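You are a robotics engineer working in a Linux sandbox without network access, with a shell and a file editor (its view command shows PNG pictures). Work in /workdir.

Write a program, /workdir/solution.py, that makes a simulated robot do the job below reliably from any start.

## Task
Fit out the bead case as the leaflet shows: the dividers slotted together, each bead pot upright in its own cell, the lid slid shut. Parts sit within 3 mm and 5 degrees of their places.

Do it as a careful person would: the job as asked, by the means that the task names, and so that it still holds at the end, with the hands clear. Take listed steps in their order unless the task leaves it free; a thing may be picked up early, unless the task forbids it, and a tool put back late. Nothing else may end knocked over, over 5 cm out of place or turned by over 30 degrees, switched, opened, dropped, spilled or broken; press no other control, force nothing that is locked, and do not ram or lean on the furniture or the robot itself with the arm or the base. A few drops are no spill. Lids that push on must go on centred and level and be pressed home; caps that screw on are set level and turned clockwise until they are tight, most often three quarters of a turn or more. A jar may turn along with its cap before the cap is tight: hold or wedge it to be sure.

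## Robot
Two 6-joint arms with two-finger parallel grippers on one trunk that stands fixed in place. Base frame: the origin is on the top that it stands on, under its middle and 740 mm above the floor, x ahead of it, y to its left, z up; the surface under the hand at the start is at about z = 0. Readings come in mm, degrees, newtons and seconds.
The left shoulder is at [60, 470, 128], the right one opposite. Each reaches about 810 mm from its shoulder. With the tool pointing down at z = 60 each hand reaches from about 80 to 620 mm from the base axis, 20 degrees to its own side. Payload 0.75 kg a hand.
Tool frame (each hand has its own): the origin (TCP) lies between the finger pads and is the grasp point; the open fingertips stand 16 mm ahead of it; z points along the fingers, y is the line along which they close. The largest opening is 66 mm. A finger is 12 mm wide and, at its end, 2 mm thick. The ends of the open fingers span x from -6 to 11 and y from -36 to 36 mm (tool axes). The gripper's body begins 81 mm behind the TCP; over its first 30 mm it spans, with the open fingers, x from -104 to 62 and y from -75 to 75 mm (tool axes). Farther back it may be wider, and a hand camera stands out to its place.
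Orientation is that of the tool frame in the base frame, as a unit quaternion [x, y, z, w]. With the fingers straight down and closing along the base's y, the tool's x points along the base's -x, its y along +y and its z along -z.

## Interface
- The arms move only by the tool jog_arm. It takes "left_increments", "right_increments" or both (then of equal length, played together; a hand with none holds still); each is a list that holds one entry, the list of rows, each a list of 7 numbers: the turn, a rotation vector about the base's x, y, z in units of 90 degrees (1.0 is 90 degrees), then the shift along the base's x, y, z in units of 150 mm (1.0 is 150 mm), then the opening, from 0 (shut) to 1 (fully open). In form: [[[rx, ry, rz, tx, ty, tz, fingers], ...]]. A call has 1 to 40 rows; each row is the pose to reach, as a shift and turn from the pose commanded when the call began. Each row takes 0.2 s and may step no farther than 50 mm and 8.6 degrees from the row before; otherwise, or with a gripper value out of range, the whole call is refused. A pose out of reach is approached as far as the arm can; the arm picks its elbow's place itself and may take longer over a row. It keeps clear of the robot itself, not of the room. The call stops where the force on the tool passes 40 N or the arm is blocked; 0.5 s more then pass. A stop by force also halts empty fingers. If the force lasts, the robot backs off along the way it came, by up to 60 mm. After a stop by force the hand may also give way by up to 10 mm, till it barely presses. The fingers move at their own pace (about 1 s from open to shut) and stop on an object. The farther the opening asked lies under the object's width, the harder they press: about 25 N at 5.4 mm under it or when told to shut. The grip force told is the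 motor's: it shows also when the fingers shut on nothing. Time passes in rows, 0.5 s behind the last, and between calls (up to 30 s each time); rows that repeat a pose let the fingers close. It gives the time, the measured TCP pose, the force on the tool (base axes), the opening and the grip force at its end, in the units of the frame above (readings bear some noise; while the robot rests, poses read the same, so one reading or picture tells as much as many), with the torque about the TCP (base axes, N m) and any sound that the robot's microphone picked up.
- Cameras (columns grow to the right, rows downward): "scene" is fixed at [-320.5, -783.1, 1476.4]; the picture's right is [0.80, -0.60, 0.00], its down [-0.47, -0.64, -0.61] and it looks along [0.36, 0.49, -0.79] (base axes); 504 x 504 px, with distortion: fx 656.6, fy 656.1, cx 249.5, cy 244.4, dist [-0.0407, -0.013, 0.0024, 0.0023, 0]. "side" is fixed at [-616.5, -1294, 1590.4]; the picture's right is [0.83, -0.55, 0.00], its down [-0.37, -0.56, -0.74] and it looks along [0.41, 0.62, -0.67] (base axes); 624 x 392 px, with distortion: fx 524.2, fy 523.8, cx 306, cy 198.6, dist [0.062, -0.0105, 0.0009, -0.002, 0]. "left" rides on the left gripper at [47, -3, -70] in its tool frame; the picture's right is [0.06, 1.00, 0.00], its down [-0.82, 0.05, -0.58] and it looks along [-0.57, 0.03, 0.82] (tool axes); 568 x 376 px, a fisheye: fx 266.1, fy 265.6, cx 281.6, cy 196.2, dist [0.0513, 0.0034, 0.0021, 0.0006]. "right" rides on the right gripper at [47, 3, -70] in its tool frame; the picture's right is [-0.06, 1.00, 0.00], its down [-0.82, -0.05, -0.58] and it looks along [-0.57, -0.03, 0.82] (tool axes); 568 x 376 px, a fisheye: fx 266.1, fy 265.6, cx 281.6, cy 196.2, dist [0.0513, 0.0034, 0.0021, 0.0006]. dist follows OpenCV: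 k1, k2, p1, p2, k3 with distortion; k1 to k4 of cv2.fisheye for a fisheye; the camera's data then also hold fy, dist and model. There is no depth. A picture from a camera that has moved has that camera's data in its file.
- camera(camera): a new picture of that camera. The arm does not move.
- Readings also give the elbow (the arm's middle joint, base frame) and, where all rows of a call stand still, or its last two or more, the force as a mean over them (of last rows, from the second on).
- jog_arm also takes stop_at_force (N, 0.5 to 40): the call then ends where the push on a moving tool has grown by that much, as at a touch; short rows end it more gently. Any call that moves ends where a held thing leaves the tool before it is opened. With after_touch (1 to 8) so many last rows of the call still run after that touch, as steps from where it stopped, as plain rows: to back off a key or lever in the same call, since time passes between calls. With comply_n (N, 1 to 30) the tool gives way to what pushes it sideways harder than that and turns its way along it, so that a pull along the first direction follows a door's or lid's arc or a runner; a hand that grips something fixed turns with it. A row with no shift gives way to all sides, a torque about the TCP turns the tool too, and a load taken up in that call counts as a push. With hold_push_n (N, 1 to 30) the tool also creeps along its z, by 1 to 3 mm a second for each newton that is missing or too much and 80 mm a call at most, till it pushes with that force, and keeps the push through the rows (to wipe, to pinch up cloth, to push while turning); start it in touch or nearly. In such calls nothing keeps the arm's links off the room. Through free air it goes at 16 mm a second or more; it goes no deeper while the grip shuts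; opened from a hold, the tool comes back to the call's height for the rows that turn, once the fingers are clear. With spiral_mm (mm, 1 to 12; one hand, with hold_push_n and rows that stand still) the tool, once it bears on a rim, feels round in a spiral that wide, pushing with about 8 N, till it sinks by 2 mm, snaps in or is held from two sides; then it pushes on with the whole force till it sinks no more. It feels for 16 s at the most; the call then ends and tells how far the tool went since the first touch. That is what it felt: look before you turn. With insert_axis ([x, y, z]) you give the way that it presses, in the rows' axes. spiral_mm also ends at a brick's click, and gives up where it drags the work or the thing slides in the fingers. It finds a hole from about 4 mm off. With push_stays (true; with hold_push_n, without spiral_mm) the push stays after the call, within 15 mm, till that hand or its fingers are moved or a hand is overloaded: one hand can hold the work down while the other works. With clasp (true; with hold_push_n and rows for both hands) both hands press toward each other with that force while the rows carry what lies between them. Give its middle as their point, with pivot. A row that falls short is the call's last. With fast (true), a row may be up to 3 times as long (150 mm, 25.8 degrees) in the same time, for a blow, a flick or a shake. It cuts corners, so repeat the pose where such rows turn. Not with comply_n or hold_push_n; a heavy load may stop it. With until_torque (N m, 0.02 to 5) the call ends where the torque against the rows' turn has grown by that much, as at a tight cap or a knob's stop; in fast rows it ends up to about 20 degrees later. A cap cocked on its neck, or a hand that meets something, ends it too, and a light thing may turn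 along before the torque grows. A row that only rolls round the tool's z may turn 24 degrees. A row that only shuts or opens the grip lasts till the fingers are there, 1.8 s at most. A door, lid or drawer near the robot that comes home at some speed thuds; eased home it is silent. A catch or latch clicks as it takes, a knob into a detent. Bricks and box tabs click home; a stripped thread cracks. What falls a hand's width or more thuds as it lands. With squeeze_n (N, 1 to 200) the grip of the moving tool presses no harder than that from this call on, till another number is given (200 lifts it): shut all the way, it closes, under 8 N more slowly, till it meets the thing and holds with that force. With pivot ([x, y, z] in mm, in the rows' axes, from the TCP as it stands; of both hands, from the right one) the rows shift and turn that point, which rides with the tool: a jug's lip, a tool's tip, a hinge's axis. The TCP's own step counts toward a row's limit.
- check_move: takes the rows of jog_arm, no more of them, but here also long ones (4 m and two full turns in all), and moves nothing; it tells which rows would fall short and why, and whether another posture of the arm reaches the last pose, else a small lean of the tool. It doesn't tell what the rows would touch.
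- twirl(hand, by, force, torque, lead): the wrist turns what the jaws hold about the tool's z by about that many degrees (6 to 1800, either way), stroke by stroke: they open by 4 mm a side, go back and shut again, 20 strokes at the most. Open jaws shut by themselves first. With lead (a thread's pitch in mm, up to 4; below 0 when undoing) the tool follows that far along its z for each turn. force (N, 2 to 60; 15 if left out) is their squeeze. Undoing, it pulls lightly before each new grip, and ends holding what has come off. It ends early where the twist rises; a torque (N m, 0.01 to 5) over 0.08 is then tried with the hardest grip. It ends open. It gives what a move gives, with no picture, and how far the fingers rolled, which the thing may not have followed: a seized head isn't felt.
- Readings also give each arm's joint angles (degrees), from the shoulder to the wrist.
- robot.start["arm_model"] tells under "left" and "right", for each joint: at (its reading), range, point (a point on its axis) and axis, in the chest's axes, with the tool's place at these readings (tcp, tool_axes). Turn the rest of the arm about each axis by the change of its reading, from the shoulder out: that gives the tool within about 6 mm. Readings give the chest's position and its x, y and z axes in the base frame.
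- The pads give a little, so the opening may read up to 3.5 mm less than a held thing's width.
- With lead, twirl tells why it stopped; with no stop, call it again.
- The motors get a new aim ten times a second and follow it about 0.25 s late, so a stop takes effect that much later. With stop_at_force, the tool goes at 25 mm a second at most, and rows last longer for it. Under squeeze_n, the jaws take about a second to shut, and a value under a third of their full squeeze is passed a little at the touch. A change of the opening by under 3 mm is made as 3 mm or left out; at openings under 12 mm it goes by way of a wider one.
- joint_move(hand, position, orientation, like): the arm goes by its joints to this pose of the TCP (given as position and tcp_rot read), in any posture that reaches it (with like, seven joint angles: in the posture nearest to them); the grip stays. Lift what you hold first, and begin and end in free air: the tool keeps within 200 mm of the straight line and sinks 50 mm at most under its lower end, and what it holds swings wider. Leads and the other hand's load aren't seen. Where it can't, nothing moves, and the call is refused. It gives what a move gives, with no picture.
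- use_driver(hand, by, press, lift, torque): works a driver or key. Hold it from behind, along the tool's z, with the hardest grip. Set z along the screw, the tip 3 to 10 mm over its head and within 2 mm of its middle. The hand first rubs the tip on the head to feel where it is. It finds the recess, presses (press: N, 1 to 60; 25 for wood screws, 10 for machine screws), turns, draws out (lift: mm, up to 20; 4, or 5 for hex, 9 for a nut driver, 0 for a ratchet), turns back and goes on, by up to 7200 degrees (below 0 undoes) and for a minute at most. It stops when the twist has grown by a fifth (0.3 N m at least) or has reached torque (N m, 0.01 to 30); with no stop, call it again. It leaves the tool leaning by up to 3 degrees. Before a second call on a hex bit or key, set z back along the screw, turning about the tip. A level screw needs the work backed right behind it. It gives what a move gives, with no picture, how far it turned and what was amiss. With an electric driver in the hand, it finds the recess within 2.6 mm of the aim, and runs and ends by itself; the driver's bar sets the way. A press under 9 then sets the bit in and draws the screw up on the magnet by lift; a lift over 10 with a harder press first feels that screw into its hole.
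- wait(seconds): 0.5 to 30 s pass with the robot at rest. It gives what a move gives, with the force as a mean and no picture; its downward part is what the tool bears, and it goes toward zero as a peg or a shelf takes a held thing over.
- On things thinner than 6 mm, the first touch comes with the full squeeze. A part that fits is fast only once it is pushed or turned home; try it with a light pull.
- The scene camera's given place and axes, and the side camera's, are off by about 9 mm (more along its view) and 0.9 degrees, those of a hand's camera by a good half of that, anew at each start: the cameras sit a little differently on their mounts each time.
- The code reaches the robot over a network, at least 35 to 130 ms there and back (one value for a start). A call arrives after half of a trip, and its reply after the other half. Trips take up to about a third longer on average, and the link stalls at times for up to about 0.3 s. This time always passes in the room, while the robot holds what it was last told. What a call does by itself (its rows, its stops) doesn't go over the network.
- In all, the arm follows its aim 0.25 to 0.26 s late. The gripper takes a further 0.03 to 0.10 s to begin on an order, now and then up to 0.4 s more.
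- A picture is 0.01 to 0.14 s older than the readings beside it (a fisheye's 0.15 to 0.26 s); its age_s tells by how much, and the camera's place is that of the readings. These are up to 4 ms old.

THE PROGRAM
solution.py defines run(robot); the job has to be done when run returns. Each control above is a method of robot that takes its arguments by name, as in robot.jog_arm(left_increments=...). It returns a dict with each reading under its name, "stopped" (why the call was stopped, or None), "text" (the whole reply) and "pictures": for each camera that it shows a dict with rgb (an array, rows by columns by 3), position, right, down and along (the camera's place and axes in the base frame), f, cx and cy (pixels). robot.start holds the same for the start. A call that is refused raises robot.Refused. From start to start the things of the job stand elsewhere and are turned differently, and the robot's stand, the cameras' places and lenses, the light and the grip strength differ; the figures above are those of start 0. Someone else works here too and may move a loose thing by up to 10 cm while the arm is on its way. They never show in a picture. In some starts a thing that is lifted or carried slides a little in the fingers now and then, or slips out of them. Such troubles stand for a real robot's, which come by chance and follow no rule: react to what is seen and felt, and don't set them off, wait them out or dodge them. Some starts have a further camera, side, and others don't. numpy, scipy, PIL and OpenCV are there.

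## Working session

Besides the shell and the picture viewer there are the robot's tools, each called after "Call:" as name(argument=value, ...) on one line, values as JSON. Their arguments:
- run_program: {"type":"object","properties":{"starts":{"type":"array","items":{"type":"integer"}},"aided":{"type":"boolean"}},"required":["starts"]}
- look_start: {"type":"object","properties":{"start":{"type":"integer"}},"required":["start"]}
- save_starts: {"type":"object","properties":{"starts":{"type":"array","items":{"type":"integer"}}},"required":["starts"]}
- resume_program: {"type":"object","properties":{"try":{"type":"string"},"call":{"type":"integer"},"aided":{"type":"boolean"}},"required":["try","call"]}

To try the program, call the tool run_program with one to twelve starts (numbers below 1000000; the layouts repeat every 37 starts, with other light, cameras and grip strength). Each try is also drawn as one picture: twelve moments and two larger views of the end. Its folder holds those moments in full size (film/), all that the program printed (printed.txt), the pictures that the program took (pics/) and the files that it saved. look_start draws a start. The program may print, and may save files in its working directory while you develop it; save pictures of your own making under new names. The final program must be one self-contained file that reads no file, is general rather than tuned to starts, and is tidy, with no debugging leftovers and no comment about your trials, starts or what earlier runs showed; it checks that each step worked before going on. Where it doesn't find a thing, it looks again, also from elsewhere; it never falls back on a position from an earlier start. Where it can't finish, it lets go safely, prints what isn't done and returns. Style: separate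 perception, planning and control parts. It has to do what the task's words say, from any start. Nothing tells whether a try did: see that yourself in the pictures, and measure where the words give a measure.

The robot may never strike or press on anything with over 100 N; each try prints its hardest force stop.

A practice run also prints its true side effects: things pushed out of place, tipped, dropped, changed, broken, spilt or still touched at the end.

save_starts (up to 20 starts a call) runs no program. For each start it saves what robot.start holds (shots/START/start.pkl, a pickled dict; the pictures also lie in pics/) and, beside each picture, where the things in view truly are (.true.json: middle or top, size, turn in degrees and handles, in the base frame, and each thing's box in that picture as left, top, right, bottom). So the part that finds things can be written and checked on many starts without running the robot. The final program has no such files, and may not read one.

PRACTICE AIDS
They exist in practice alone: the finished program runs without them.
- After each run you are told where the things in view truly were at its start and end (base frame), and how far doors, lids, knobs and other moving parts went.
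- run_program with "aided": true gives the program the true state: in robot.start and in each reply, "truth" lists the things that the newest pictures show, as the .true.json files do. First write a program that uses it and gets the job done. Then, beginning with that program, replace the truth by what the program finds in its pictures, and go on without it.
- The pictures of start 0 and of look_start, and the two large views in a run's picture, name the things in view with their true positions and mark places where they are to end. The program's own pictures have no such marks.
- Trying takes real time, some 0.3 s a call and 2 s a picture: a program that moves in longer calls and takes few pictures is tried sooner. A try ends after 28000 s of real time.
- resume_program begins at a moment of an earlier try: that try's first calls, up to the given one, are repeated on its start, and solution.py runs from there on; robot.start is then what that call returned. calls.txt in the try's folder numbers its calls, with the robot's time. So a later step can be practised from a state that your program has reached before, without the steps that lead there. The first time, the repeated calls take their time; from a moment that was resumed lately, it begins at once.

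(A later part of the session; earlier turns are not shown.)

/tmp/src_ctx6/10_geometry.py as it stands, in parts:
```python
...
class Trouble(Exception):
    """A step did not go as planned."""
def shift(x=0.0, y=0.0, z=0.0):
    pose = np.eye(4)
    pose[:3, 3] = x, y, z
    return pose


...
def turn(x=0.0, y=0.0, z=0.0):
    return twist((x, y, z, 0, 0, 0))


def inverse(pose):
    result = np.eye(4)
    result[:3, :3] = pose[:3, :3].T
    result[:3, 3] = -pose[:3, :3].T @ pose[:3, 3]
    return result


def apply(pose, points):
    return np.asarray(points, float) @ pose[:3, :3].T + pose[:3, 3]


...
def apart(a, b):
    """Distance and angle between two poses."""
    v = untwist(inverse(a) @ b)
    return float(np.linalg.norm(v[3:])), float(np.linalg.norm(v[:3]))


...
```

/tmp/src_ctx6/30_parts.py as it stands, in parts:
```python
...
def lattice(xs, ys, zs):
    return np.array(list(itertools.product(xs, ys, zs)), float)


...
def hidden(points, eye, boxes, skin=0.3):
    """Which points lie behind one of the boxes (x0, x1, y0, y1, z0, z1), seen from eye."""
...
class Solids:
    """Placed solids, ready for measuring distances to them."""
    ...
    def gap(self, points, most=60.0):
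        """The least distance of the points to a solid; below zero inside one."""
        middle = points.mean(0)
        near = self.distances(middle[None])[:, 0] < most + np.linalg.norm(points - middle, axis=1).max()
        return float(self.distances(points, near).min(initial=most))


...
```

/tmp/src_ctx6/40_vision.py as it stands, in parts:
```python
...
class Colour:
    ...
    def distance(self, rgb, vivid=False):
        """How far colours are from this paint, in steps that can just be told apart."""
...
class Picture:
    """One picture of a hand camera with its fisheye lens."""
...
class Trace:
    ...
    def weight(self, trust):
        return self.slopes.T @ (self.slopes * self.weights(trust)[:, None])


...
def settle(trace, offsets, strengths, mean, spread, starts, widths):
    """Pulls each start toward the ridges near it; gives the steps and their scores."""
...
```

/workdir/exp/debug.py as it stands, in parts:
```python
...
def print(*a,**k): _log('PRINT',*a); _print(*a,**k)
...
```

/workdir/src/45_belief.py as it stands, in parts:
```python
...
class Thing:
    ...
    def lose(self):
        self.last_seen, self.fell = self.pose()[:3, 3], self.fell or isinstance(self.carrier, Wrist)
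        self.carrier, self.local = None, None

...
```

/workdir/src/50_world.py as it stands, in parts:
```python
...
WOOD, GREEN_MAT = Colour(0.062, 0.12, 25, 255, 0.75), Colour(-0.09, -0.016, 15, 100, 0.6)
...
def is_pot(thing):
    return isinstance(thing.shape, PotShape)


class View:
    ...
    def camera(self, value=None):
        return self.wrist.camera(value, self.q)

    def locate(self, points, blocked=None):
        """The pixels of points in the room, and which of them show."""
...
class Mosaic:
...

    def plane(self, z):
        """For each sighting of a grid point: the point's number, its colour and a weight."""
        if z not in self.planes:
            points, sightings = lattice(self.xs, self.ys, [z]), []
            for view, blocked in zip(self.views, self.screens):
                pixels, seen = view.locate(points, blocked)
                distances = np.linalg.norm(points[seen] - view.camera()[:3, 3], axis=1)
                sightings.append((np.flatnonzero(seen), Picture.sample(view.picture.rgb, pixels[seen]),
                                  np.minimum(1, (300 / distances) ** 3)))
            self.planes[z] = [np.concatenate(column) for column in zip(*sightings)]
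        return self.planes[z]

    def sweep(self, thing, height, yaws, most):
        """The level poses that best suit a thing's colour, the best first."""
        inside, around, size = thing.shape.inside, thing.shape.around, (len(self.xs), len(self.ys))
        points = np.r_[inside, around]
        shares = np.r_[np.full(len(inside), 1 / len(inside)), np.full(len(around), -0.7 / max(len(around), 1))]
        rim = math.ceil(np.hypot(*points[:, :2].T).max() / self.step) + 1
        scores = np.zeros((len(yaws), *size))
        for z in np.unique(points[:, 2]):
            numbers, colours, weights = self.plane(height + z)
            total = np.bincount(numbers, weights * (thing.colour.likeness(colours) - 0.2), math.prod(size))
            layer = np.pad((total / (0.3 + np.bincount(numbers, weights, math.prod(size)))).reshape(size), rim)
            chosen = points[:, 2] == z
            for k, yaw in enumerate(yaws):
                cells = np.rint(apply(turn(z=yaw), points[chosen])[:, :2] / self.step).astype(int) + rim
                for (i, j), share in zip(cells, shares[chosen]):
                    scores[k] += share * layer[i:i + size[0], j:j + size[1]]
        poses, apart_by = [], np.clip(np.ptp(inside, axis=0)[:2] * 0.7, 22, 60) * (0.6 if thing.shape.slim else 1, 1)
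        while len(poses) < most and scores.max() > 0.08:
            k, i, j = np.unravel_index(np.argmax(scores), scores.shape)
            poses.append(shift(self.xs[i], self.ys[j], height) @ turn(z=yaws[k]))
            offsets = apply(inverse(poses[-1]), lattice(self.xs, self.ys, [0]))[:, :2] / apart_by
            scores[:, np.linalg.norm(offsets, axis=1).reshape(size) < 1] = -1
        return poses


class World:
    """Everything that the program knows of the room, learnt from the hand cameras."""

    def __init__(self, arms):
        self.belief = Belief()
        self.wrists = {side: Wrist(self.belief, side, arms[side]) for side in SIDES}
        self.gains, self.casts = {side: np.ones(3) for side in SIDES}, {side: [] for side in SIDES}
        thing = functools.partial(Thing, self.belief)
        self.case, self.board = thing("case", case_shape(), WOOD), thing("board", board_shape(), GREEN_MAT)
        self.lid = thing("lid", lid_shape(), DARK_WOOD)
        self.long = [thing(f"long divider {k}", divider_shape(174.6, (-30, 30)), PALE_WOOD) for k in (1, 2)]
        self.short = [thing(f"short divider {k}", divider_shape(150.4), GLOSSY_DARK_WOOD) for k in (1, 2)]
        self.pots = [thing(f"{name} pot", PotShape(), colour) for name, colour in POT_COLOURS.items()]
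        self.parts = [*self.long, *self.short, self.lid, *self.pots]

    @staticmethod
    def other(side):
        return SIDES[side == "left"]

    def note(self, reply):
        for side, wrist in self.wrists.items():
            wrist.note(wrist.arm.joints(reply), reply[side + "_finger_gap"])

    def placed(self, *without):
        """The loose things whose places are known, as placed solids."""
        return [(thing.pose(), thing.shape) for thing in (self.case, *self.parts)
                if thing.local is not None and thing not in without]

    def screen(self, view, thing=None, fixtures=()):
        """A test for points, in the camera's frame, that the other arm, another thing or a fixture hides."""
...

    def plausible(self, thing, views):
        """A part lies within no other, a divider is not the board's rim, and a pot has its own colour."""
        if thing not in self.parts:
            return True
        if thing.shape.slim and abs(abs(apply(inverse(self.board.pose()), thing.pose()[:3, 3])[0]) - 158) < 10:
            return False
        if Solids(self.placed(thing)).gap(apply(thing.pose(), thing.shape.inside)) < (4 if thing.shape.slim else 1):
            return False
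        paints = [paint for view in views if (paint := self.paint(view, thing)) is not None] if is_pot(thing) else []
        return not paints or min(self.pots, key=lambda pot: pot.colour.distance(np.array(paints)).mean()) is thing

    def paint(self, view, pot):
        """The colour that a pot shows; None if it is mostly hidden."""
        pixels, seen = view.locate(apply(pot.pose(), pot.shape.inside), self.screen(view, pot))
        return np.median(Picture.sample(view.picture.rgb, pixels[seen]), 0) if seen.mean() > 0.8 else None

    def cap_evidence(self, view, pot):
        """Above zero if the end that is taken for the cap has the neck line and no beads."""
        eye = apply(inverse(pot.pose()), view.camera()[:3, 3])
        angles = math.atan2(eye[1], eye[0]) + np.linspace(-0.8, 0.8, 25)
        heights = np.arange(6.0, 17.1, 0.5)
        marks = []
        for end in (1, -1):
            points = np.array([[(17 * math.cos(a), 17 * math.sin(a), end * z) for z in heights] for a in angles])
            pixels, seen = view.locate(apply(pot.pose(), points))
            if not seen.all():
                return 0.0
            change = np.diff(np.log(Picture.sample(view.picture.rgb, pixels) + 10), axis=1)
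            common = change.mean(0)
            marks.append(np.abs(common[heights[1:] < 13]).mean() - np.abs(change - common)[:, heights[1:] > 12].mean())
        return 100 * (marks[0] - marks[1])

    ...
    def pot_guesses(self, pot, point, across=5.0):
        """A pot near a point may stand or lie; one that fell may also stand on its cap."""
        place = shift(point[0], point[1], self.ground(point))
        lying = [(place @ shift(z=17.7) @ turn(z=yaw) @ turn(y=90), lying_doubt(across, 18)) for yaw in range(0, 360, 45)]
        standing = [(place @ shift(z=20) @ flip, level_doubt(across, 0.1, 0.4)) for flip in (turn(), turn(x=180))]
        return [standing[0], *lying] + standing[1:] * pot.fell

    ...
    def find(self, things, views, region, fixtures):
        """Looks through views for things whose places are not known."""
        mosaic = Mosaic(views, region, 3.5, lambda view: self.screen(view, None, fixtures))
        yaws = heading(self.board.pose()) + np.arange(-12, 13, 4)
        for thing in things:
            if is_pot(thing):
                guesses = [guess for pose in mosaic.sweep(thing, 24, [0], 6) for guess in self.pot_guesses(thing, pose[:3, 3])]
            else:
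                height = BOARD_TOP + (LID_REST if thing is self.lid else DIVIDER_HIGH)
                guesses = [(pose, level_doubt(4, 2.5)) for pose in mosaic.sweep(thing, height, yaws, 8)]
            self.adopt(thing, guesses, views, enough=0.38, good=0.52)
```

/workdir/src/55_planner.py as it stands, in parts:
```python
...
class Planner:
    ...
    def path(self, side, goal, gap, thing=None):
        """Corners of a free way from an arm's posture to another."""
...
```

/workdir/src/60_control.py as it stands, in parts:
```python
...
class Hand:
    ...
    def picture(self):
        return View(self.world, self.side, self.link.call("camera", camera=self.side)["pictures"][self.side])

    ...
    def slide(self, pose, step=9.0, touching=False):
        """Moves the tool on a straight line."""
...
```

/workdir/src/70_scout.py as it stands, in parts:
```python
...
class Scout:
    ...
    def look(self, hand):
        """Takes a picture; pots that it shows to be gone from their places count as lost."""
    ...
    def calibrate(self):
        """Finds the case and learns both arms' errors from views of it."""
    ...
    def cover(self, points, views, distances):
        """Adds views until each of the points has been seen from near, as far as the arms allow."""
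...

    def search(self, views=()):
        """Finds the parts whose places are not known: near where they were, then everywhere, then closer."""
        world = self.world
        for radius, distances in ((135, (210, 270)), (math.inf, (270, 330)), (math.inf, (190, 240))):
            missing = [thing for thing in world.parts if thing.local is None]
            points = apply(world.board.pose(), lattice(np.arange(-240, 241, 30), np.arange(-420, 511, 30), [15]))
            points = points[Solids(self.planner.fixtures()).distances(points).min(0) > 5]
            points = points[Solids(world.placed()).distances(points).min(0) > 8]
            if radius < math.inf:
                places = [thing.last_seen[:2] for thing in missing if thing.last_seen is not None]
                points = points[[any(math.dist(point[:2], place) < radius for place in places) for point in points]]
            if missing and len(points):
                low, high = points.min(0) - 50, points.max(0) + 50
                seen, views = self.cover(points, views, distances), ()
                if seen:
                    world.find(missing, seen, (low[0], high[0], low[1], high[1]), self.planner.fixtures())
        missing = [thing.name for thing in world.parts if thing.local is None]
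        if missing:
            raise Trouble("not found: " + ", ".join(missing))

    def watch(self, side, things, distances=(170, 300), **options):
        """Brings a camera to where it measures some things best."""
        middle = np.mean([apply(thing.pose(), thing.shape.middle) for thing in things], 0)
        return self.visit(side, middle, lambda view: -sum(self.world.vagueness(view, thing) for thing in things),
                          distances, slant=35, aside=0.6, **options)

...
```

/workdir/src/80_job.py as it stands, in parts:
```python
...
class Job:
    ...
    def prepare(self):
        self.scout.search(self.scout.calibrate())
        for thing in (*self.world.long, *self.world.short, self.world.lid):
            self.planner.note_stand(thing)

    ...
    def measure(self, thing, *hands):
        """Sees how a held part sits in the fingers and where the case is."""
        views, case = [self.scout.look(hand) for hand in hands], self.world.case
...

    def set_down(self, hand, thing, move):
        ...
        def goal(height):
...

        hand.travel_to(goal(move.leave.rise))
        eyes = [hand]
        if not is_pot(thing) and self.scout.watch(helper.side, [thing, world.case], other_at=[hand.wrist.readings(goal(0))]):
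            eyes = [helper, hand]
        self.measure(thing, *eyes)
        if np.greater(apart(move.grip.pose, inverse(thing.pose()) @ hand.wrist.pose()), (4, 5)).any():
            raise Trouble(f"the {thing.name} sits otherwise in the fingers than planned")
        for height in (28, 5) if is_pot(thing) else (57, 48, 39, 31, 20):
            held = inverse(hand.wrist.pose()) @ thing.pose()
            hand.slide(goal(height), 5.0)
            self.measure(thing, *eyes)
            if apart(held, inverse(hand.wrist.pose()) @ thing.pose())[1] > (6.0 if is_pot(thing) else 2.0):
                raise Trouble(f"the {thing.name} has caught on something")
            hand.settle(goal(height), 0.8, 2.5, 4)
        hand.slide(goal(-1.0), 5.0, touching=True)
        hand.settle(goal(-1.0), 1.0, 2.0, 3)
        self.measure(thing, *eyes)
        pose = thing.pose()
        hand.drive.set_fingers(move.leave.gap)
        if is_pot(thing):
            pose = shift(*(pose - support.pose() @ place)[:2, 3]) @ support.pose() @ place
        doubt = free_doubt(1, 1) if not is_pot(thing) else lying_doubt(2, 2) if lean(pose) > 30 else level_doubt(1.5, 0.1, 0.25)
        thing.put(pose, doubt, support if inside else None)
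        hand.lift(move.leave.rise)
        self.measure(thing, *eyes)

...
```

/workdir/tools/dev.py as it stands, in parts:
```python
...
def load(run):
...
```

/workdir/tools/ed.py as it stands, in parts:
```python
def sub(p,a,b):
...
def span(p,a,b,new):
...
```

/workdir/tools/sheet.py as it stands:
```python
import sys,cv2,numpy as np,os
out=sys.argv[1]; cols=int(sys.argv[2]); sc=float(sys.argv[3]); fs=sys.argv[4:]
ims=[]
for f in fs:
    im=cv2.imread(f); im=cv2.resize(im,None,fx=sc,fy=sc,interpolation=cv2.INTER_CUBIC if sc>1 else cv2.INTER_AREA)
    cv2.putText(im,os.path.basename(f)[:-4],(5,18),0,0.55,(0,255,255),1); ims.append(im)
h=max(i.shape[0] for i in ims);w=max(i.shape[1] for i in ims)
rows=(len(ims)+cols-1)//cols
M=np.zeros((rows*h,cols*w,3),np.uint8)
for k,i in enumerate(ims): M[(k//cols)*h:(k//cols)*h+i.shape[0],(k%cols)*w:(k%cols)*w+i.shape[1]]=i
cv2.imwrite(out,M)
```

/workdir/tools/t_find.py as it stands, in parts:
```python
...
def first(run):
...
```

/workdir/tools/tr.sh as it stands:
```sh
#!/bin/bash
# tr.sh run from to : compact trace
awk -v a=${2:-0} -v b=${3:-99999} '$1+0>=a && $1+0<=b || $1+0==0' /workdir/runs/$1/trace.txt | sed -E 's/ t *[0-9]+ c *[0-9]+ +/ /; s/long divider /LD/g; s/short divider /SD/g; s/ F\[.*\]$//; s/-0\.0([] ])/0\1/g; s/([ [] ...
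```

View /workdir/view/a.png

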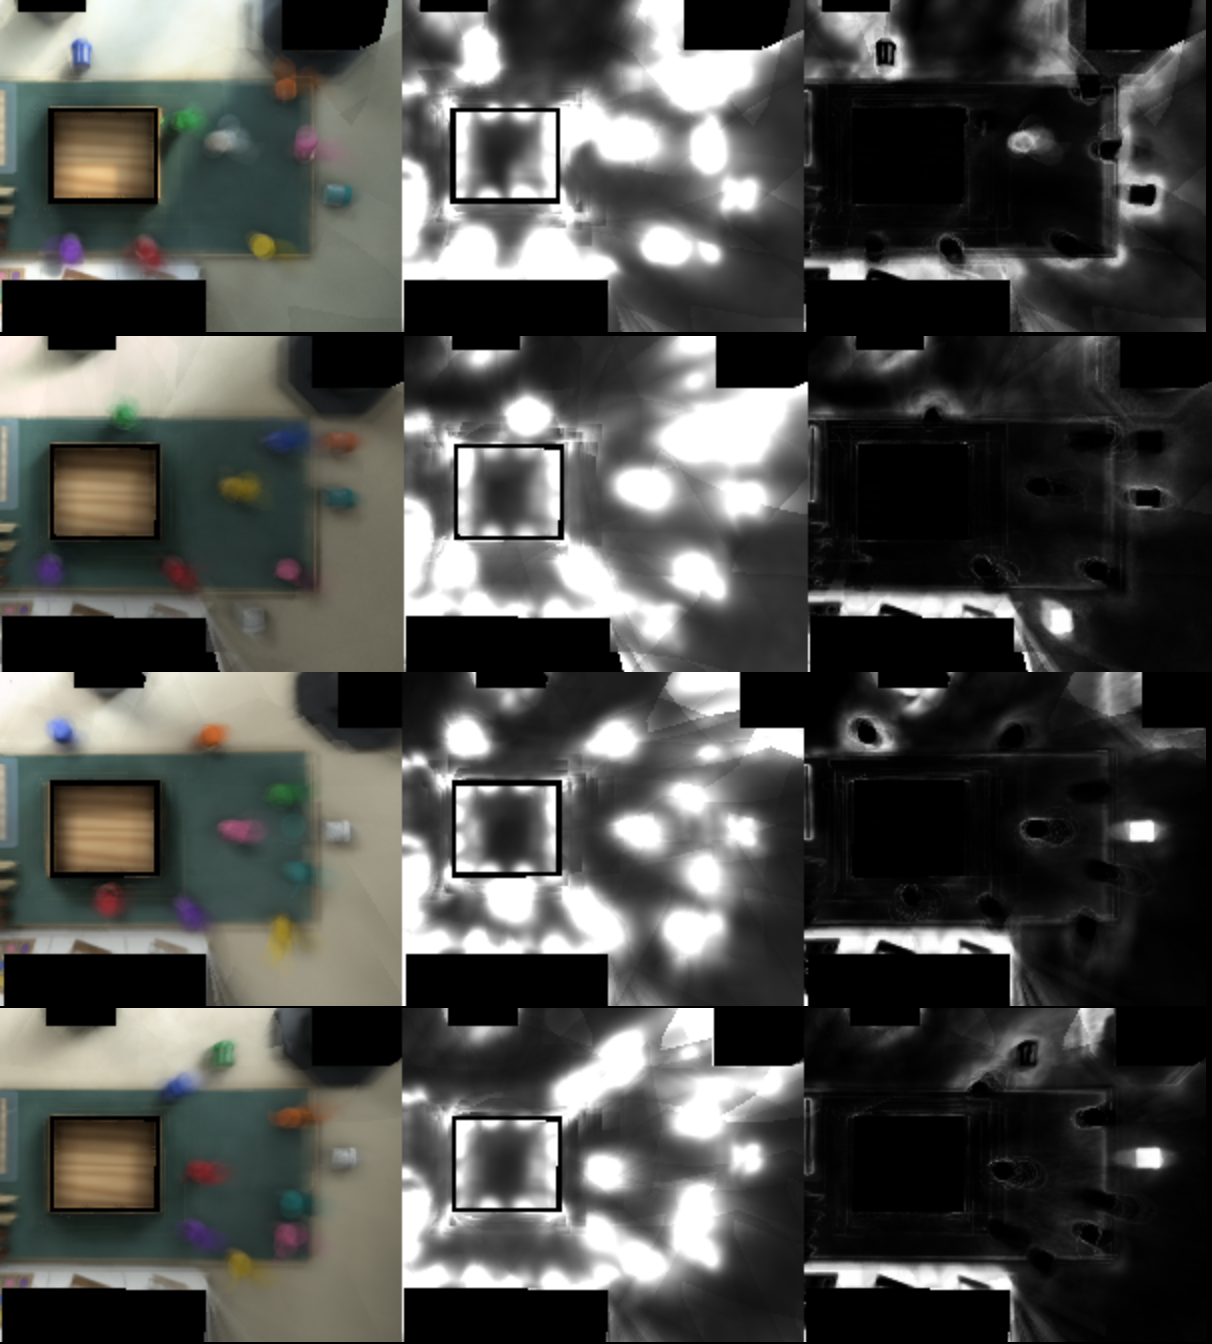

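```bash
cd /workdir && cat > /tmp/e1.py <<'EOF'
import sys; sys.path.insert(0,'tools')
from ed import *
W='src/50_world.py'; V='src/40_vision.py'; S='src/70_scout.py'; J='src/80_job.py'
sub(V,'''    @staticmethod
    def sample(image, pixels):''','''    @functools.cached_property
    def knots(self):
        """Near 1 where edges of several directions lie close together, as they do at a pot."""
        level = cv2.GaussianBlur(np.log(self.rgb + 30), (0, 0), 1.0)
        down, right = np.gradient(level, axis=(0, 1)) * (self.room > 4)[..., None]
        a, b, c = (cv2.GaussianBlur(product.mean(2), (0, 0), 8) for product in (right * right, right * down, down * down))
        return np.clip(np.sqrt(np.abs((a + c) / 2 - np.hypot((a - c) / 2, b))) / 0.01 - 0.5, 0, 1)

    @staticmethod
    def sample(image, pixels):''')
span(W,'    def plane(self, z):','class World:','''    def plane(self, z):
        """For each sighting of a grid point: the point's number, its colour, its knots and a weight."""
        if z not in self.planes:
            points, sightings = lattice(self.xs, self.ys, [z]), []
            for view, blocked in zip(self.views, self.screens):
                pixels, seen = view.locate(points, blocked)
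                distances = np.linalg.norm(points[seen] - view.camera()[:3, 3], axis=1)
                samples = (Picture.sample(image, pixels[seen]) for image in (view.picture.rgb, view.picture.knots))
                sightings.append((np.flatnonzero(seen), *samples, np.minimum(1, (300 / distances) ** 3)))
            self.planes[z] = [np.concatenate(column) for column in zip(*sightings)]
        return self.planes[z]

    def sweep(self, thing, height, yaws, most):
        """The level poses that best suit a thing's look, the best first."""
        inside, around, size = thing.shape.inside, thing.shape.around, (len(self.xs), len(self.ys))
        points = np.r_[inside, around]
        shares = np.r_[np.full(len(inside), 1 / len(inside)), np.full(len(around), -0.7 / max(len(around), 1))]
        rim = math.ceil(np.hypot(*points[:, :2].T).max() / self.step) + 1
        scores = np.zeros((len(yaws), *size))
        for z in np.unique(points[:, 2]):
            numbers, colours, knots, weights = self.plane(height + z)
            likeness = thing.colour.likeness(colours) * (knots if is_pot(thing) else 1)
            total = np.bincount(numbers, weights * (likeness - 0.2), math.prod(size))
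            layer = np.pad((total / (0.3 + np.bincount(numbers, weights, math.prod(size)))).reshape(size), rim)
            chosen = points[:, 2] == z
            for k, yaw in enumerate(yaws):
                cells = np.rint(apply(turn(z=yaw), points[chosen])[:, :2] / self.step).astype(int) + rim
                for (i, j), share in zip(cells, shares[chosen]):
                    scores[k] += share * layer[i:i + size[0], j:j + size[1]]
        poses, apart_by = [], np.clip(np.ptp(inside, axis=0)[:2] * 0.7, 22, 60) * (0.6 if thing.shape.slim else 1, 1)
        while len(poses) < most and scores.max() > 0.08:
            k, i, j = np.unravel_index(np.argmax(scores), scores.shape)
            poses.append(shift(self.xs[i], self.ys[j], height) @ turn(z=yaws[k]))
            offsets = apply(inverse(poses[-1]), lattice(self.xs, self.ys, [0]))[:, :2] / apart_by
            scores[:, np.linalg.norm(offsets, axis=1).reshape(size) < 1] = -1
        return poses


''')
sub(W,'''                guesses = [guess for pose in mosaic.sweep(thing, 24, [0], 6) for guess in self.pot_guesses(thing, pose[:3, 3])]
''','''                spots = [pose[:3, 3] * (1, 1, 0.2) for pose in mosaic.sweep(thing, 24, [0], 30)]
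                spots = [spot for spot in spots if Solids(fixtures).gap(spot[None]) > 12][:6]
                guesses = [guess for spot in spots for guess in self.pot_guesses(thing, spot)]
''')
span(W,'    def plausible(self','    def cap_evidence','''    def plausible(self, thing, views):
        """A part lies within no other, a divider is not the board's rim and hides the mat, a pot has its own colour."""
        if thing not in self.parts:
            return True
        if Solids(self.placed(thing)).gap(apply(thing.pose(), thing.shape.inside)) < (4 if thing.shape.slim else 1):
            return False
        if thing.shape.slim:
            colours = np.concatenate([self.colours(view, thing) for view in views])
            bare = np.sum(GREEN_MAT.distance(colours) < np.minimum(thing.colour.distance(colours), 2))
            return bare < 0.2 * len(colours) and abs(abs(apply(inverse(self.board.pose()), thing.pose()[:3, 3])[0]) - 158) > 10
        paints = [paint for view in views if (paint := self.paint(view, thing)) is not None] if is_pot(thing) else []
        return not paints or min(self.pots, key=lambda pot: pot.colour.distance(np.array(paints)).mean()) is thing

    def colours(self, view, thing):
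        """The colours at those of a thing's inner points that show."""
        pixels, seen = view.locate(apply(thing.pose(), thing.shape.inside), self.screen(view, thing))
        return Picture.sample(view.picture.rgb, pixels[seen])

    def paint(self, view, pot):
        """The colour that a pot shows; None if it is mostly hidden."""
        colours = self.colours(view, pot)
        return np.median(colours, 0) if len(colours) > 0.8 * len(pot.shape.inside) else None

''')
span(S,'    def search(self','    def watch(self','''    def comb(self, distances, radius=math.inf, views=()):
        """Looks for the parts whose places are not known, within a radius of where they were."""
        world, fixtures = self.world, self.planner.fixtures()
        missing = [thing for thing in world.parts if thing.local is None]
        points = apply(world.board.pose(), lattice(np.arange(-240, 241, 30), np.arange(-420, 511, 30), [15]))
        points = points[Solids(fixtures + world.placed()).distances(points).min(0) > 8]
        if radius < math.inf:
            places = [thing.last_seen[:2] for thing in missing if thing.last_seen is not None]
            points = points[[any(math.dist(point[:2], place) < radius for place in places) for point in points]]
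        if missing and len(points) and (views := self.cover(points, views, distances)):
            low, high = points.min(0) - 50, points.max(0) + 50
            world.find(missing, views, (low[0], high[0], low[1], high[1]), fixtures)

    def search(self):
        """Finds the parts whose places are not known: near where they were, then everywhere, ever closer."""
        self.comb((190, 250), 135)
        for distances in ((270, 330), (190, 240), (160, 210)):
            self.comb(distances)
        missing = [thing.name for thing in self.world.parts if thing.local is None]
        if missing:
            raise Trouble("not found: " + ", ".join(missing))

    def survey(self):
        """Finds everything; the dividers are told apart only in a closer look."""
        self.comb((270, 330), views=self.calibrate())
        for divider in self.world.long + self.world.short:
            if divider.local is not None:
                divider.lose()
        self.search()

''')
sub(J,"self.scout.search(self.scout.calibrate())","self.scout.survey()")
sub(J,'''        for height in (28, 5) if is_pot(thing) else (57, 48, 39, 31, 20):
            held = inverse(hand.wrist.pose()) @ thing.pose()
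            hand.slide(goal(height), 5.0)
            self.measure(thing, *eyes)
            if apart(held, inverse(hand.wrist.pose()) @ thing.pose())[1] > (6.0 if is_pot(thing) else 2.0):
                raise Trouble(f"the {thing.name} has caught on something")
            hand.settle(goal(height), 0.8, 2.5, 4)
        hand.slide(goal(-1.0), 5.0, touching=True)
        hand.settle(goal(-1.0), 1.0, 2.0, 3)
        self.measure(thing, *eyes)
        pose = thing.pose()
''','''        hidden_below = 28 if is_pot(thing) else -math.inf
        for height in (30, 5, -1) if is_pot(thing) else (57, 48, 39, 31, 20, -1):
            held = inverse(hand.wrist.pose()) @ thing.pose()
            hand.slide(goal(height), 5.0, touching=height < 0)
            if height < 0:
                hand.settle(goal(height), 1.0, 2.0, 3)
            if height > hidden_below:
                self.measure(thing, *eyes)
            if height > 0:
                if apart(held, inverse(hand.wrist.pose()) @ thing.pose())[1] > (6.0 if is_pot(thing) else 2.0):
                    raise Trouble(f"the {thing.name} has caught on something")
                hand.settle(goal(height), 0.8, 2.5, 4)
        pose = thing.pose()
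''')
EOF
python3 /tmp/e1.py; export OMP_NUM_THREADS=1; time python3 tools/t_find.py $(cd runs; ls -d 024_*)
```

```text
start37 lon:0.69/0 lon:0.74/0 sho:0.46/0 sho:NONE lid:0.51/0 red:0.77/1 ora:0.59/1 yel:0.75/0 gre:0.64/0 tea:0.60/1 blu:0.65/0 pur:0.74/1 pin:0.50/1 whi:0.69/0 T55
start41 lon:0.67/1 lon:0.60/1 sho:0.47/1 sho:0.44/1 lid:NONE red:0.71/1 ora:0.62/0 yel:0.42/0 gre:0.66/1 tea:0.64/1 blu:0.54/1 pur:0.68/1 pin:0.51/1 whi:0.64/0 T65
start42 lon:0.79/0 lon:0.69/1 sho:0.49/0 sho:0.39/0 lid:0.43/0 red:0.69/1 ora:0.64/1 yel:0.73/0 gre:0.63/0 tea:0.71/0 blu:0.52/1 pur:0.73/1 pin:0.60/1 whi:0.69/0 T39
start46 lon:0.83/1 lon:0.80/1 sho:0.67/1 sho:0.45/1 lid:0.54/1 red:0.81/0 ora:0.67/0 yel:0.72/0 gre:0.61/0 tea:0.75/1 blu:0.77/0 pur:0.81/1 pin:0.72/1 whi:0.59/0 T42
start51 lon:0.83/1 lon:0.79/0 sho:0.60/1 sho:0.46/1 lid:0.61/1 red:0.73/1 ora:0.78/1 yel:0.76/1 gre:0.64/0 tea:0.64/1 blu:0.76/1 pur:0.68/1 pin:0.62/1 whi:0.61/1 T34
start55 lon:0.81/1 lon:0.74/0 sho:0.55/1 sho:0.53/1 lid:0.55/1 red:0.82/1 ora:0.72/1 yel:0.74/1 gre:0.66/1 tea:0.56/1 blu:0.65/1 pur:0.77/1 pin:0.75/0 whi:0.75/1 T33
start60 lon:0.70/1 lon:0.72/1 sho:0.65/1 sho:0.59/1 lid:0.49/2 red:0.76/1 ora:0.78/0 yel:0.77/1 gre:0.70/0 tea:0.72/1 blu:0.60/1 pur:0.74/1 pin:0.69/1 whi:0.75/1 T36
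start62 lon:0.74/1 lon:0.81/1 sho:0.49/0 sho:0.44/1 lid:0.60/1 red:0.75/1 ora:0.74/0 yel:0.73/1 gre:0.60/0 tea:0.71/1 blu:0.53/1 pur:0.75/1 pin:0.59/1 whi:0.70/1 T40
start64 lon:0.84/1 lon:0.72/1 sho:0.58/1 sho:0.63/2 lid:0.68/1 red:0.78/1 ora:0.79/1 yel:0.78/2 gre:0.72/0 tea:0.63/2 blu:0.59/1 pur:0.80/2 pin:0.68/2 whi:0.63/1 T43
start70 lon:0.62/1 lon:0.57/1 sho:0.42/0 sho:NONE lid:0.45/1 red:0.70/1 ora:0.71/1 yel:0.71/1 gre:0.59/0 tea:0.52/2 blu:0.63/1 pur:0.71/1 pin:0.47/1 whi:0.70/1 T49
start71 lon:0.73/1 lon:0.73/1 sho:0.65/1 sho:0.59/1 lid:0.65/1 red:0.78/2 ora:0.60/1 yel:0.76/1 gre:0.70/1 tea:0.61/1 blu:0.75/1 pur:0.77/1 pin:0.64/1 whi:0.48/1 T48
start73 lon:0.69/1 lon:0.51/1 sho:0.38/1 sho:NONE lid:0.66/1 red:0.71/1 ora:0.53/1 yel:0.64/2 gre:0.64/0 tea:0.73/1 blu:0.57/1 pur:0.68/1 pin:0.67/1 whi:0.50/1 T48
real	4m48.672s
user	8m51.440s
sys	0m10.591s
```

```bash
cd /workdir && for s in 37 41 42 46 51 55 60 62 70 71; do echo "== $s"; tools/tr.sh 024_start$s | grep -E "PRINT|STOPPED|SOUND" | cut -c1-130 | head -12; done
```

```text
== 37
257 PRINT Trying the SD1 again: the SD1 does not show where it should be
357 PRINT Trying the yellow pot again: the place of the yellow pot is not known
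622 PRINT Done.
== 41
496 PRINT Trying the blue pot again: the case does not show where it was
501 PRINT Trying the blue pot again: the blue pot sits otherwise in the fingers than planned
518 PRINT Trying the blue pot again: the case does not show where it was
523 PRINT Trying the blue pot again: the blue pot sits otherwise in the fingers than planned
540 PRINT Trying the blue pot again: the case does not show where it was
545 PRINT Trying the blue pot again: the blue pot sits otherwise in the fingers than planned
557 PRINT Trying the blue pot again: the case does not show where it was
566 PRINT Trying the blue pot again: the case does not show where it was
579 PRINT Trying the blue pot again: the case does not show where it was
579 PRINT Giving up: the blue pot cannot be brought to its place
585 PRINT Not done: blue pot, purple pot, pink pot, white pot, lid
== 42
342 PRINT Trying the orange pot again: the case does not show where it was
360 PRINT Trying the orange pot again: the case does not show where it was
365 PRINT Trying the orange pot again: the orange pot sits otherwise in the fingers than planned
381 PRINT Trying the orange pot again: the case does not show where it was
400 PRINT Trying the orange pot again: the case does not show where it was
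405 PRINT Trying the orange pot again: the orange pot sits otherwise in the fingers than planned
421 PRINT Trying the orange pot again: the case does not show where it was
745 PRINT Done.
== 46
275 PRINT Trying the orange pot again: no hand can bring the orange pot to its place
557 STOPPED stopped in row 10 (left hand): the held thing left the tool; the commanded pose is now the measured one
558 PRINT Trying the pink pot again: the pink pot is not in the fingers
735 PRINT Done.
== 51
578 PRINT Done.
== 55
372 PRINT Trying the yellow pot again: the place of the yellow pot is not known
677 PRINT Done.
== 60
589 PRINT Done.
== 62
596 PRINT Done.
== 70
327 STOPPED stopped in row 9 (left hand): the held thing left the tool; the commanded pose is now the measured one
328 PRINT Trying the orange pot again: the orange pot is not in the fingers
802 PRINT Done.
== 71
476 PRINT Trying the white pot again: the white pot sits otherwise in the fingers than planned
626 PRINT Done.
```

```bash
cd /workdir && tools/tr.sh 024_start37 240 270 | grep -v " slide "; echo; tools/tr.sh 024_start37 345 372 | grep -v " slide "; echo; tools/tr.sh 024_start46 268 300 | grep -v " slide "; echo; tools/tr.sh 024_start71 462 490 | grep -v " slide "
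```

```text
242 see SD1 0.27 r0.12,l0.45,r0.12,l0.47,r0.18,l0.46 [-0.8 30.8 57.0] rot[-0.1 0.1 0] TRUE[0 31 56] yaw90 tilt1
246 see SD1 0.29 r0.15,l0.45,r0.15,l0.45,r0.20,l0.19 [0 29.7 48.3] rot[-0.1 0 0] TRUE[0 30 47] yaw90 tilt1
249 see SD1 0.30 r0.15,l0.42,r0.16,l0.44,r0.16,l0.45 [0.2 29.6 39.4] rot[-0.1 0.1 -0.1] TRUE[1 30 38] yaw90 tilt1
253 see SD1 0.31 r0.17,l0.38,r0.18,l0.44,r0.19,l0.40 [-0.4 30.1 19.9] rot[0 -0.2 -0.3] TRUE[0 30 19] yaw90 tilt0
254 fingers 15 -> 14.8
257 see SD1 0.22 r0.18,l0.26,r0.18,l0.26 [-0.4 30.1 19.9] rot[0 -0.2 -0.3] TRUE[0 30 19] yaw90 tilt0
257 PRINT Trying the SD1 again: the SD1 does not show where it should be
257 === FIT SD2
257 ROUTE SD2 right grip[-0.00 -0.21 -0.98] take(c0.14 gap24 room6.0) to[304 65 31] lean0 leave(c0.27 gap15 room8.8)
258 travel l at[325 440 279] q[8 -16 97 0 99 8] gap65.7
259 travel r at[464 -140 108] q[43 43 48 -12 98 -46] gap23.9
260 see SD2 0.52 r0.52,r0.52 [157.4 -243.8 15.0] rot[-0.1 -0.2 -0.2] 
262 see SD2 0.67 r0.67,r0.66 [157.4 -243.8 15.0] rot[-0.1 -0.2 -0.1] 
266 fingers 0 -> 3.0
268 travel r at[298 65 113] q[70 51 31 -14 94 -110] gap3.0
269 travel l at[450 132 131] q[33 49 36 25 108 -62] gap65.7

347 see orange pot 0.55 l0.55,l0.56,l0.55 [50.9 0.7 29.5] ax[0.3 -0.1] TRUE[52 0 29] yaw-76 tilt1
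350 see orange pot 0.59 l0.59,l0.60 [51.9 -0.2 25.8] ax[0 0.0] TRUE[53 0 25] yaw-76 tilt1
351 fingers 46 -> 46.4
353 see orange pot 0.57 l0.57,l0.56 [52.3 -0.2 25.2] ax[0 0] TRUE[53 0 25] yaw-75 tilt0
353 === FIT yellow pot
353 ROUTE yellow pot left grip[0.00 -0.09 -1.00] take(c0.01 gap58 room30.2) to[356 34 37] lean0 leave(c0.37 gap41 room3.3)
354 travel l at[401 354 129] q[18 3 106 4 70 -3] gap58.1
355 see yellow pot 0.76 l0.76 [95.5 257.7 20.3] ax[-0.3 -0.1] TRUE[96 257 20] yaw-61 tilt0
357 PRINT Trying the yellow pot again: the place of the yellow pot is not known
359 travel l at[320 170 127] q[47 12 94 5 75 73] gap66.1
360 see red pot 0.68 l0.68,l0.68 [51.6 59.6 25.0] ax[0 0.0] TRUE[52 60 25] yaw17 tilt0
360 see orange pot 0.60 l0.60,l0.60 [52.3 -0.1 25.1] ax[0 0] TRUE[53 0 25] yaw-75 tilt0
361 travel l at[378 281 185] q[32 5 93 -0 84 91] gap66.1
363 travel l at[489 317 185] q[20 21 69 1 91 65] gap66.1
364 adopt yellow pot 0.77 27 [34.9 324.9 20.1] ax[-0.4 0]
364 ROUTE yellow pot left grip[0.00 -0.09 -1.00] take(c0.01 gap58 room8.9) to[356 35 37] lean0 leave(c0.37 gap41 room3.3)
365 travel l at[338 420 130] q[9 -11 122 4 68 3] gap58.1
366 see yellow pot 0.76 l0.76 [34.9 324.9 20.3] ax[-0.4 0.1] TRUE[36 325 20] yaw-60 tilt0
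368 see yellow pot 0.69 l0.69,l0.69 [35.0 324.9 20.5] ax[-0.3 0.1] TRUE[36 325 20] yaw-60 tilt0
370 fingers 0 -> 34.6
372 travel l at[357 35 129] q[56 35 58 2 83 51] gap34.6

275 PRINT Trying the orange pot again: no hand can bring the orange pot to its place
276 travel l at[318 441 278] q[8 -16 97 0 99 8] gap66.1
277 travel r at[278 34 126] q[66 38 52 -2 87 134] gap65.5
278 see red pot 0.66 r0.66,r0.65 [52.1 61.2 25.2] ax[0.1 0] TRUE[53 62 25] yaw-71 tilt0
279 travel r at[336 -428 280] q[8 -15 96 -0 99 8] gap65.5
281 travel l at[180 332 113] q[31 -25 139 19 71 -164] gap66.1
282 adopt orange pot 0.53 2 [-126.5 409.6 7.8] ax[-5.7 57.0]
282 cap 4.6

462 see pink pot 0.54 l0.54,l0.57,l0.58 [-51.4 -0.2 26.1] ax[0.1 0] TRUE[-50 -1 26] yaw153 tilt1
463 fingers 46 -> 46.2
465 see pink pot 0.68 l0.68,l0.68 [-50.6 -0.5 25.2] ax[0 0] TRUE[-50 -1 25] yaw153 tilt0
465 === FIT white pot
466 travel l at[529 306 107] q[16 28 73 7 79 -4] gap65.9
467 adopt white pot 0.52 2 [224.3 260.2 5.6] ax[57.2 2.4]
467 cap 5.8
467 ROUTE white pot left grip[0.97 0.00 0.26] take(c0.04 gap58 room12.0) to[437 341 30] lean90 leave(c0.03 gap46 room12.7)
468 travel l at[536 299 112] q[21 21 84 -5 62 27] gap58.0
469 see white pot 0.51 l0.51,l0.54 [223.7 260.2 6.6] ax[57.3 2.0] TRUE[224 260 6] yaw3 tilt90
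471 see white pot 0.44 l0.44,l0.45 [223.3 260.2 6.7] ax[57.3 2.0] TRUE[224 260 6] yaw3 tilt90
473 fingers 0 -> 34.2
475 travel l at[436 342 110] q[21 3 111 -5 55 25] gap34.2
476 see case None l- [0 -19.0 29.2 -0.3] TRUE[305 40 41] yaw0
476 see white pot 0.47 l0.47,l0.49,l0.50 [127.6 301.4 84.5] ax[57.3 1.4] TRUE[125 301 86] yaw1 tilt90
476 PRINT Trying the white pot again: the white pot sits otherwise in the fingers than planned
478 ROUTE white pot left grip[0.97 -0.00 0.26] take(c0.00 gap0 room0.0) to[437 341 30] lean90 leave(c0.03 gap45 room14.7)
479 travel l at[431 341 112] q[21 2 112 -5 55 24] gap34.2
480 see case None l- [0 -19.1 29.3 -0.3] TRUE[305 40 41] yaw0
480 see white pot 0.48 l0.48,l0.49,l0.49 [122.6 300.1 86.2] ax[57.3 0.5] TRUE[120 300 88] yaw0 tilt90
482 see case None l- [0 -19.1 29.3 -0.3] TRUE[305 40 41] yaw0
482 see white pot 0.50 l0.50,l0.50,l0.51 [124.1 301.5 45.6] ax[57.3 0.6] TRUE[122 301 47] yaw0 tilt91
485 see case None l- [0 -19.1 29.3 -0.3] TRUE[305 40 41] yaw0
485 see white pot 0.48 l0.48,l0.48,l0.48 [123.4 301.2 21.8] ax[57.3 0.4] TRUE[121 301 23] yaw0 tilt91
490 see case None l- [0 -19.1 29.3 -0.3] TRUE[305 40 41] yaw0
490 see white pot 0.49 l0.49,l0.49,l0.49 [125.1 300.3 17.4] ax[57.3 0.6] TRUE[123 300 19] yaw0 tilt90
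```

```bash
cd /workdir && tools/tr.sh 024_start46 262 276 | grep -v " slide " | tail -9; tools/tr.sh 024_start46 282 345 | grep -E "ROUTE|cap|adopt"; rm -f view/a.png; ls runs/024_start37/v25*.jpg; python3 tools/sheet.py view/a.png 2 0.7 runs/024_start37/v24[78].jpg runs/024_start37/v249.jpg runs/024_start37/v25[67].jpg
```

```text
275 PRINT Trying the orange pot again: no hand can bring the orange pot to its place
276 travel l at[318 441 278] q[8 -16 97 0 99 8] gap66.1
282 adopt orange pot 0.53 2 [-126.5 409.6 7.8] ax[-5.7 57.0]
282 cap 4.6
304 ROUTE orange pot left grip[0.00 -1.00 -0.00] take(c0.65 gap62 room6.2) to[228 189 30] lean90 leave(c0.02 gap50 room23.6)
332 adopt orange pot 0.58 2 [-72.4 200.0 15.6] ax[-57.3 2.1]
332 cap 5.1
332 ROUTE orange pot left grip[0.71 0.00 -0.71] take(c0.18 gap58 room10.6) to[354 -5 37] lean0 leave(c0.40 gap46 room2.8)
runs/024_start37/v252.jpg
runs/024_start37/v253.jpg
runs/024_start37/v256.jpg
runs/024_start37/v257.jpg
```

View /workdir/view/a.png

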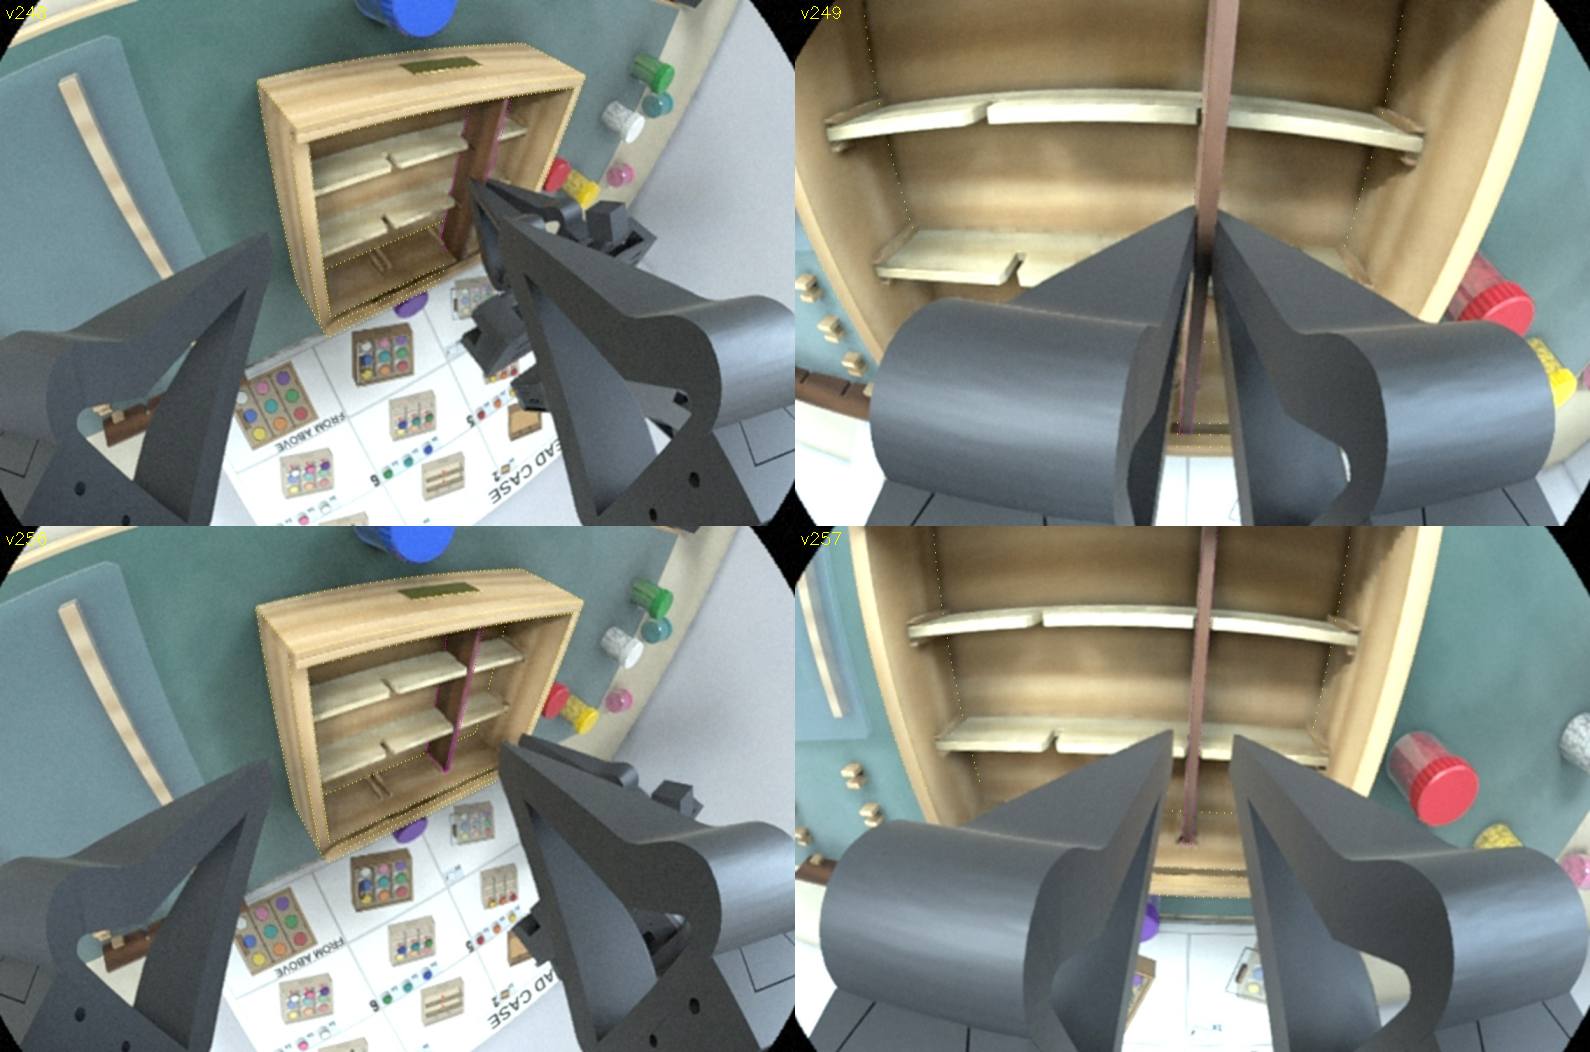

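```bash
cd /workdir && cat > /tmp/a.py <<'EOF'
import pickle
log=pickle.load(open('/workdir/runs/024_start46/log.pkl','rb'))
for k in list(range(250,276))+list(range(283,306)):
    n,a,r=log[k]; print(k,n,r.get('text','')[:230].replace('\n',' ') if n=='check_move' else '')
EOF
python3 /tmp/a.py | cut -c1-250 | awk 'NR%3==0'; tools/tr.sh 024_start46 240 262 | grep -v " slide " | tail -5
```

```text
252 jog_arm 
255 check_move left hand would fall short: row 10, 11 (row 10: the arm would meet the robot's body; short by 30.0 mm and 0.0 degrees; another posture of the arm reaches the last pose)
258 check_move left hand would fall short: row 7, 8, 9, 10, 11 (row 7: joint 6 at its end (1 is at the shoulder); short by 6.0 mm and 166.0 degrees; another posture of the arm reaches the last pose)
261 check_move left hand would fall short: row 10, 11 (row 10: the arm would meet the robot's body; short by 35.0 mm and 0.0 degrees; another posture of the arm reaches the last pose)
264 check_move left hand would fall short: row 10, 11 (row 10: the arm would meet the robot's body; short by 31.0 mm and 0.0 degrees; no clear posture reaches the last pose from here; it does with the tool turned by [-2.0, 15.0, -1.0] degrees ab
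267 check_move left hand would fall short: row 10, 11 (row 10: the arm would meet the robot's body; short by 24.0 mm and 0.0 degrees; another posture of the arm reaches the last pose)
270 check_move left hand would fall short: row 10, 11 (row 10: the arm would meet the robot's body; short by 22.0 mm and 0.0 degrees; another posture of the arm reaches the last pose)
273 check_move left hand would fall short: row 5, 6, 7, 8, 9, 10, 11 (row 5: joint 6 at its end (1 is at the shoulder); short by 6.0 mm and 149.0 degrees; another posture of the arm reaches the last pose)
283 check_move left hand would fall short: row 6, 7, 8, 9, 10, 11 (row 6: joint 6 at its end (1 is at the shoulder); short by 7.0 mm and 130.0 degrees; another posture of the arm reaches the last pose)
286 check_move left hand would fall short: row 10, 11 (row 10: the arm would meet the robot's body; short by 26.0 mm and 0.0 degrees; another posture of the arm reaches the last pose)
289 check_move left hand would fall short: row 8, 9, 10, 11 (row 8: joint 6 at its end (1 is at the shoulder); short by 8.0 mm and 165.0 degrees; another posture of the arm reaches the last pose)
292 check_move left hand would fall short: row 8, 9, 10, 11 (row 8: joint 6 at its end (1 is at the shoulder); short by 9.0 mm and 165.0 degrees; another posture of the arm reaches the last pose)
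295 check_move left hand would fall short: row 8, 9, 10, 11 (row 8: joint 6 at its end (1 is at the shoulder); short by 9.0 mm and 165.0 degrees; another posture of the arm reaches the last pose)
298 check_move left hand would fall short: row 8, 9, 10, 11 (row 8: joint 6 at its end (1 is at the shoulder); short by 9.0 mm and 166.0 degrees; another posture of the arm reaches the last pose)
301 check_move left hand would fall short: row 10, 11 (row 10: the arm would meet the robot's body; short by 28.0 mm and 0.0 degrees; no clear posture reaches the last pose from here; it does with the tool turned by [13.0, 1.0, -7.0] degrees abo
304 check_move every row is in reach
251 === FIT orange pot
252 travel r at[335 -429 280] q[8 -16 97 -0 99 8] gap65.5
253 travel l at[162 360 121] q[34 -16 133 12 88 162] gap66.1
254 adopt orange pot 0.52 2 [-127.5 410.3 7.7] ax[-5.4 57.0]
254 cap 4.0
```

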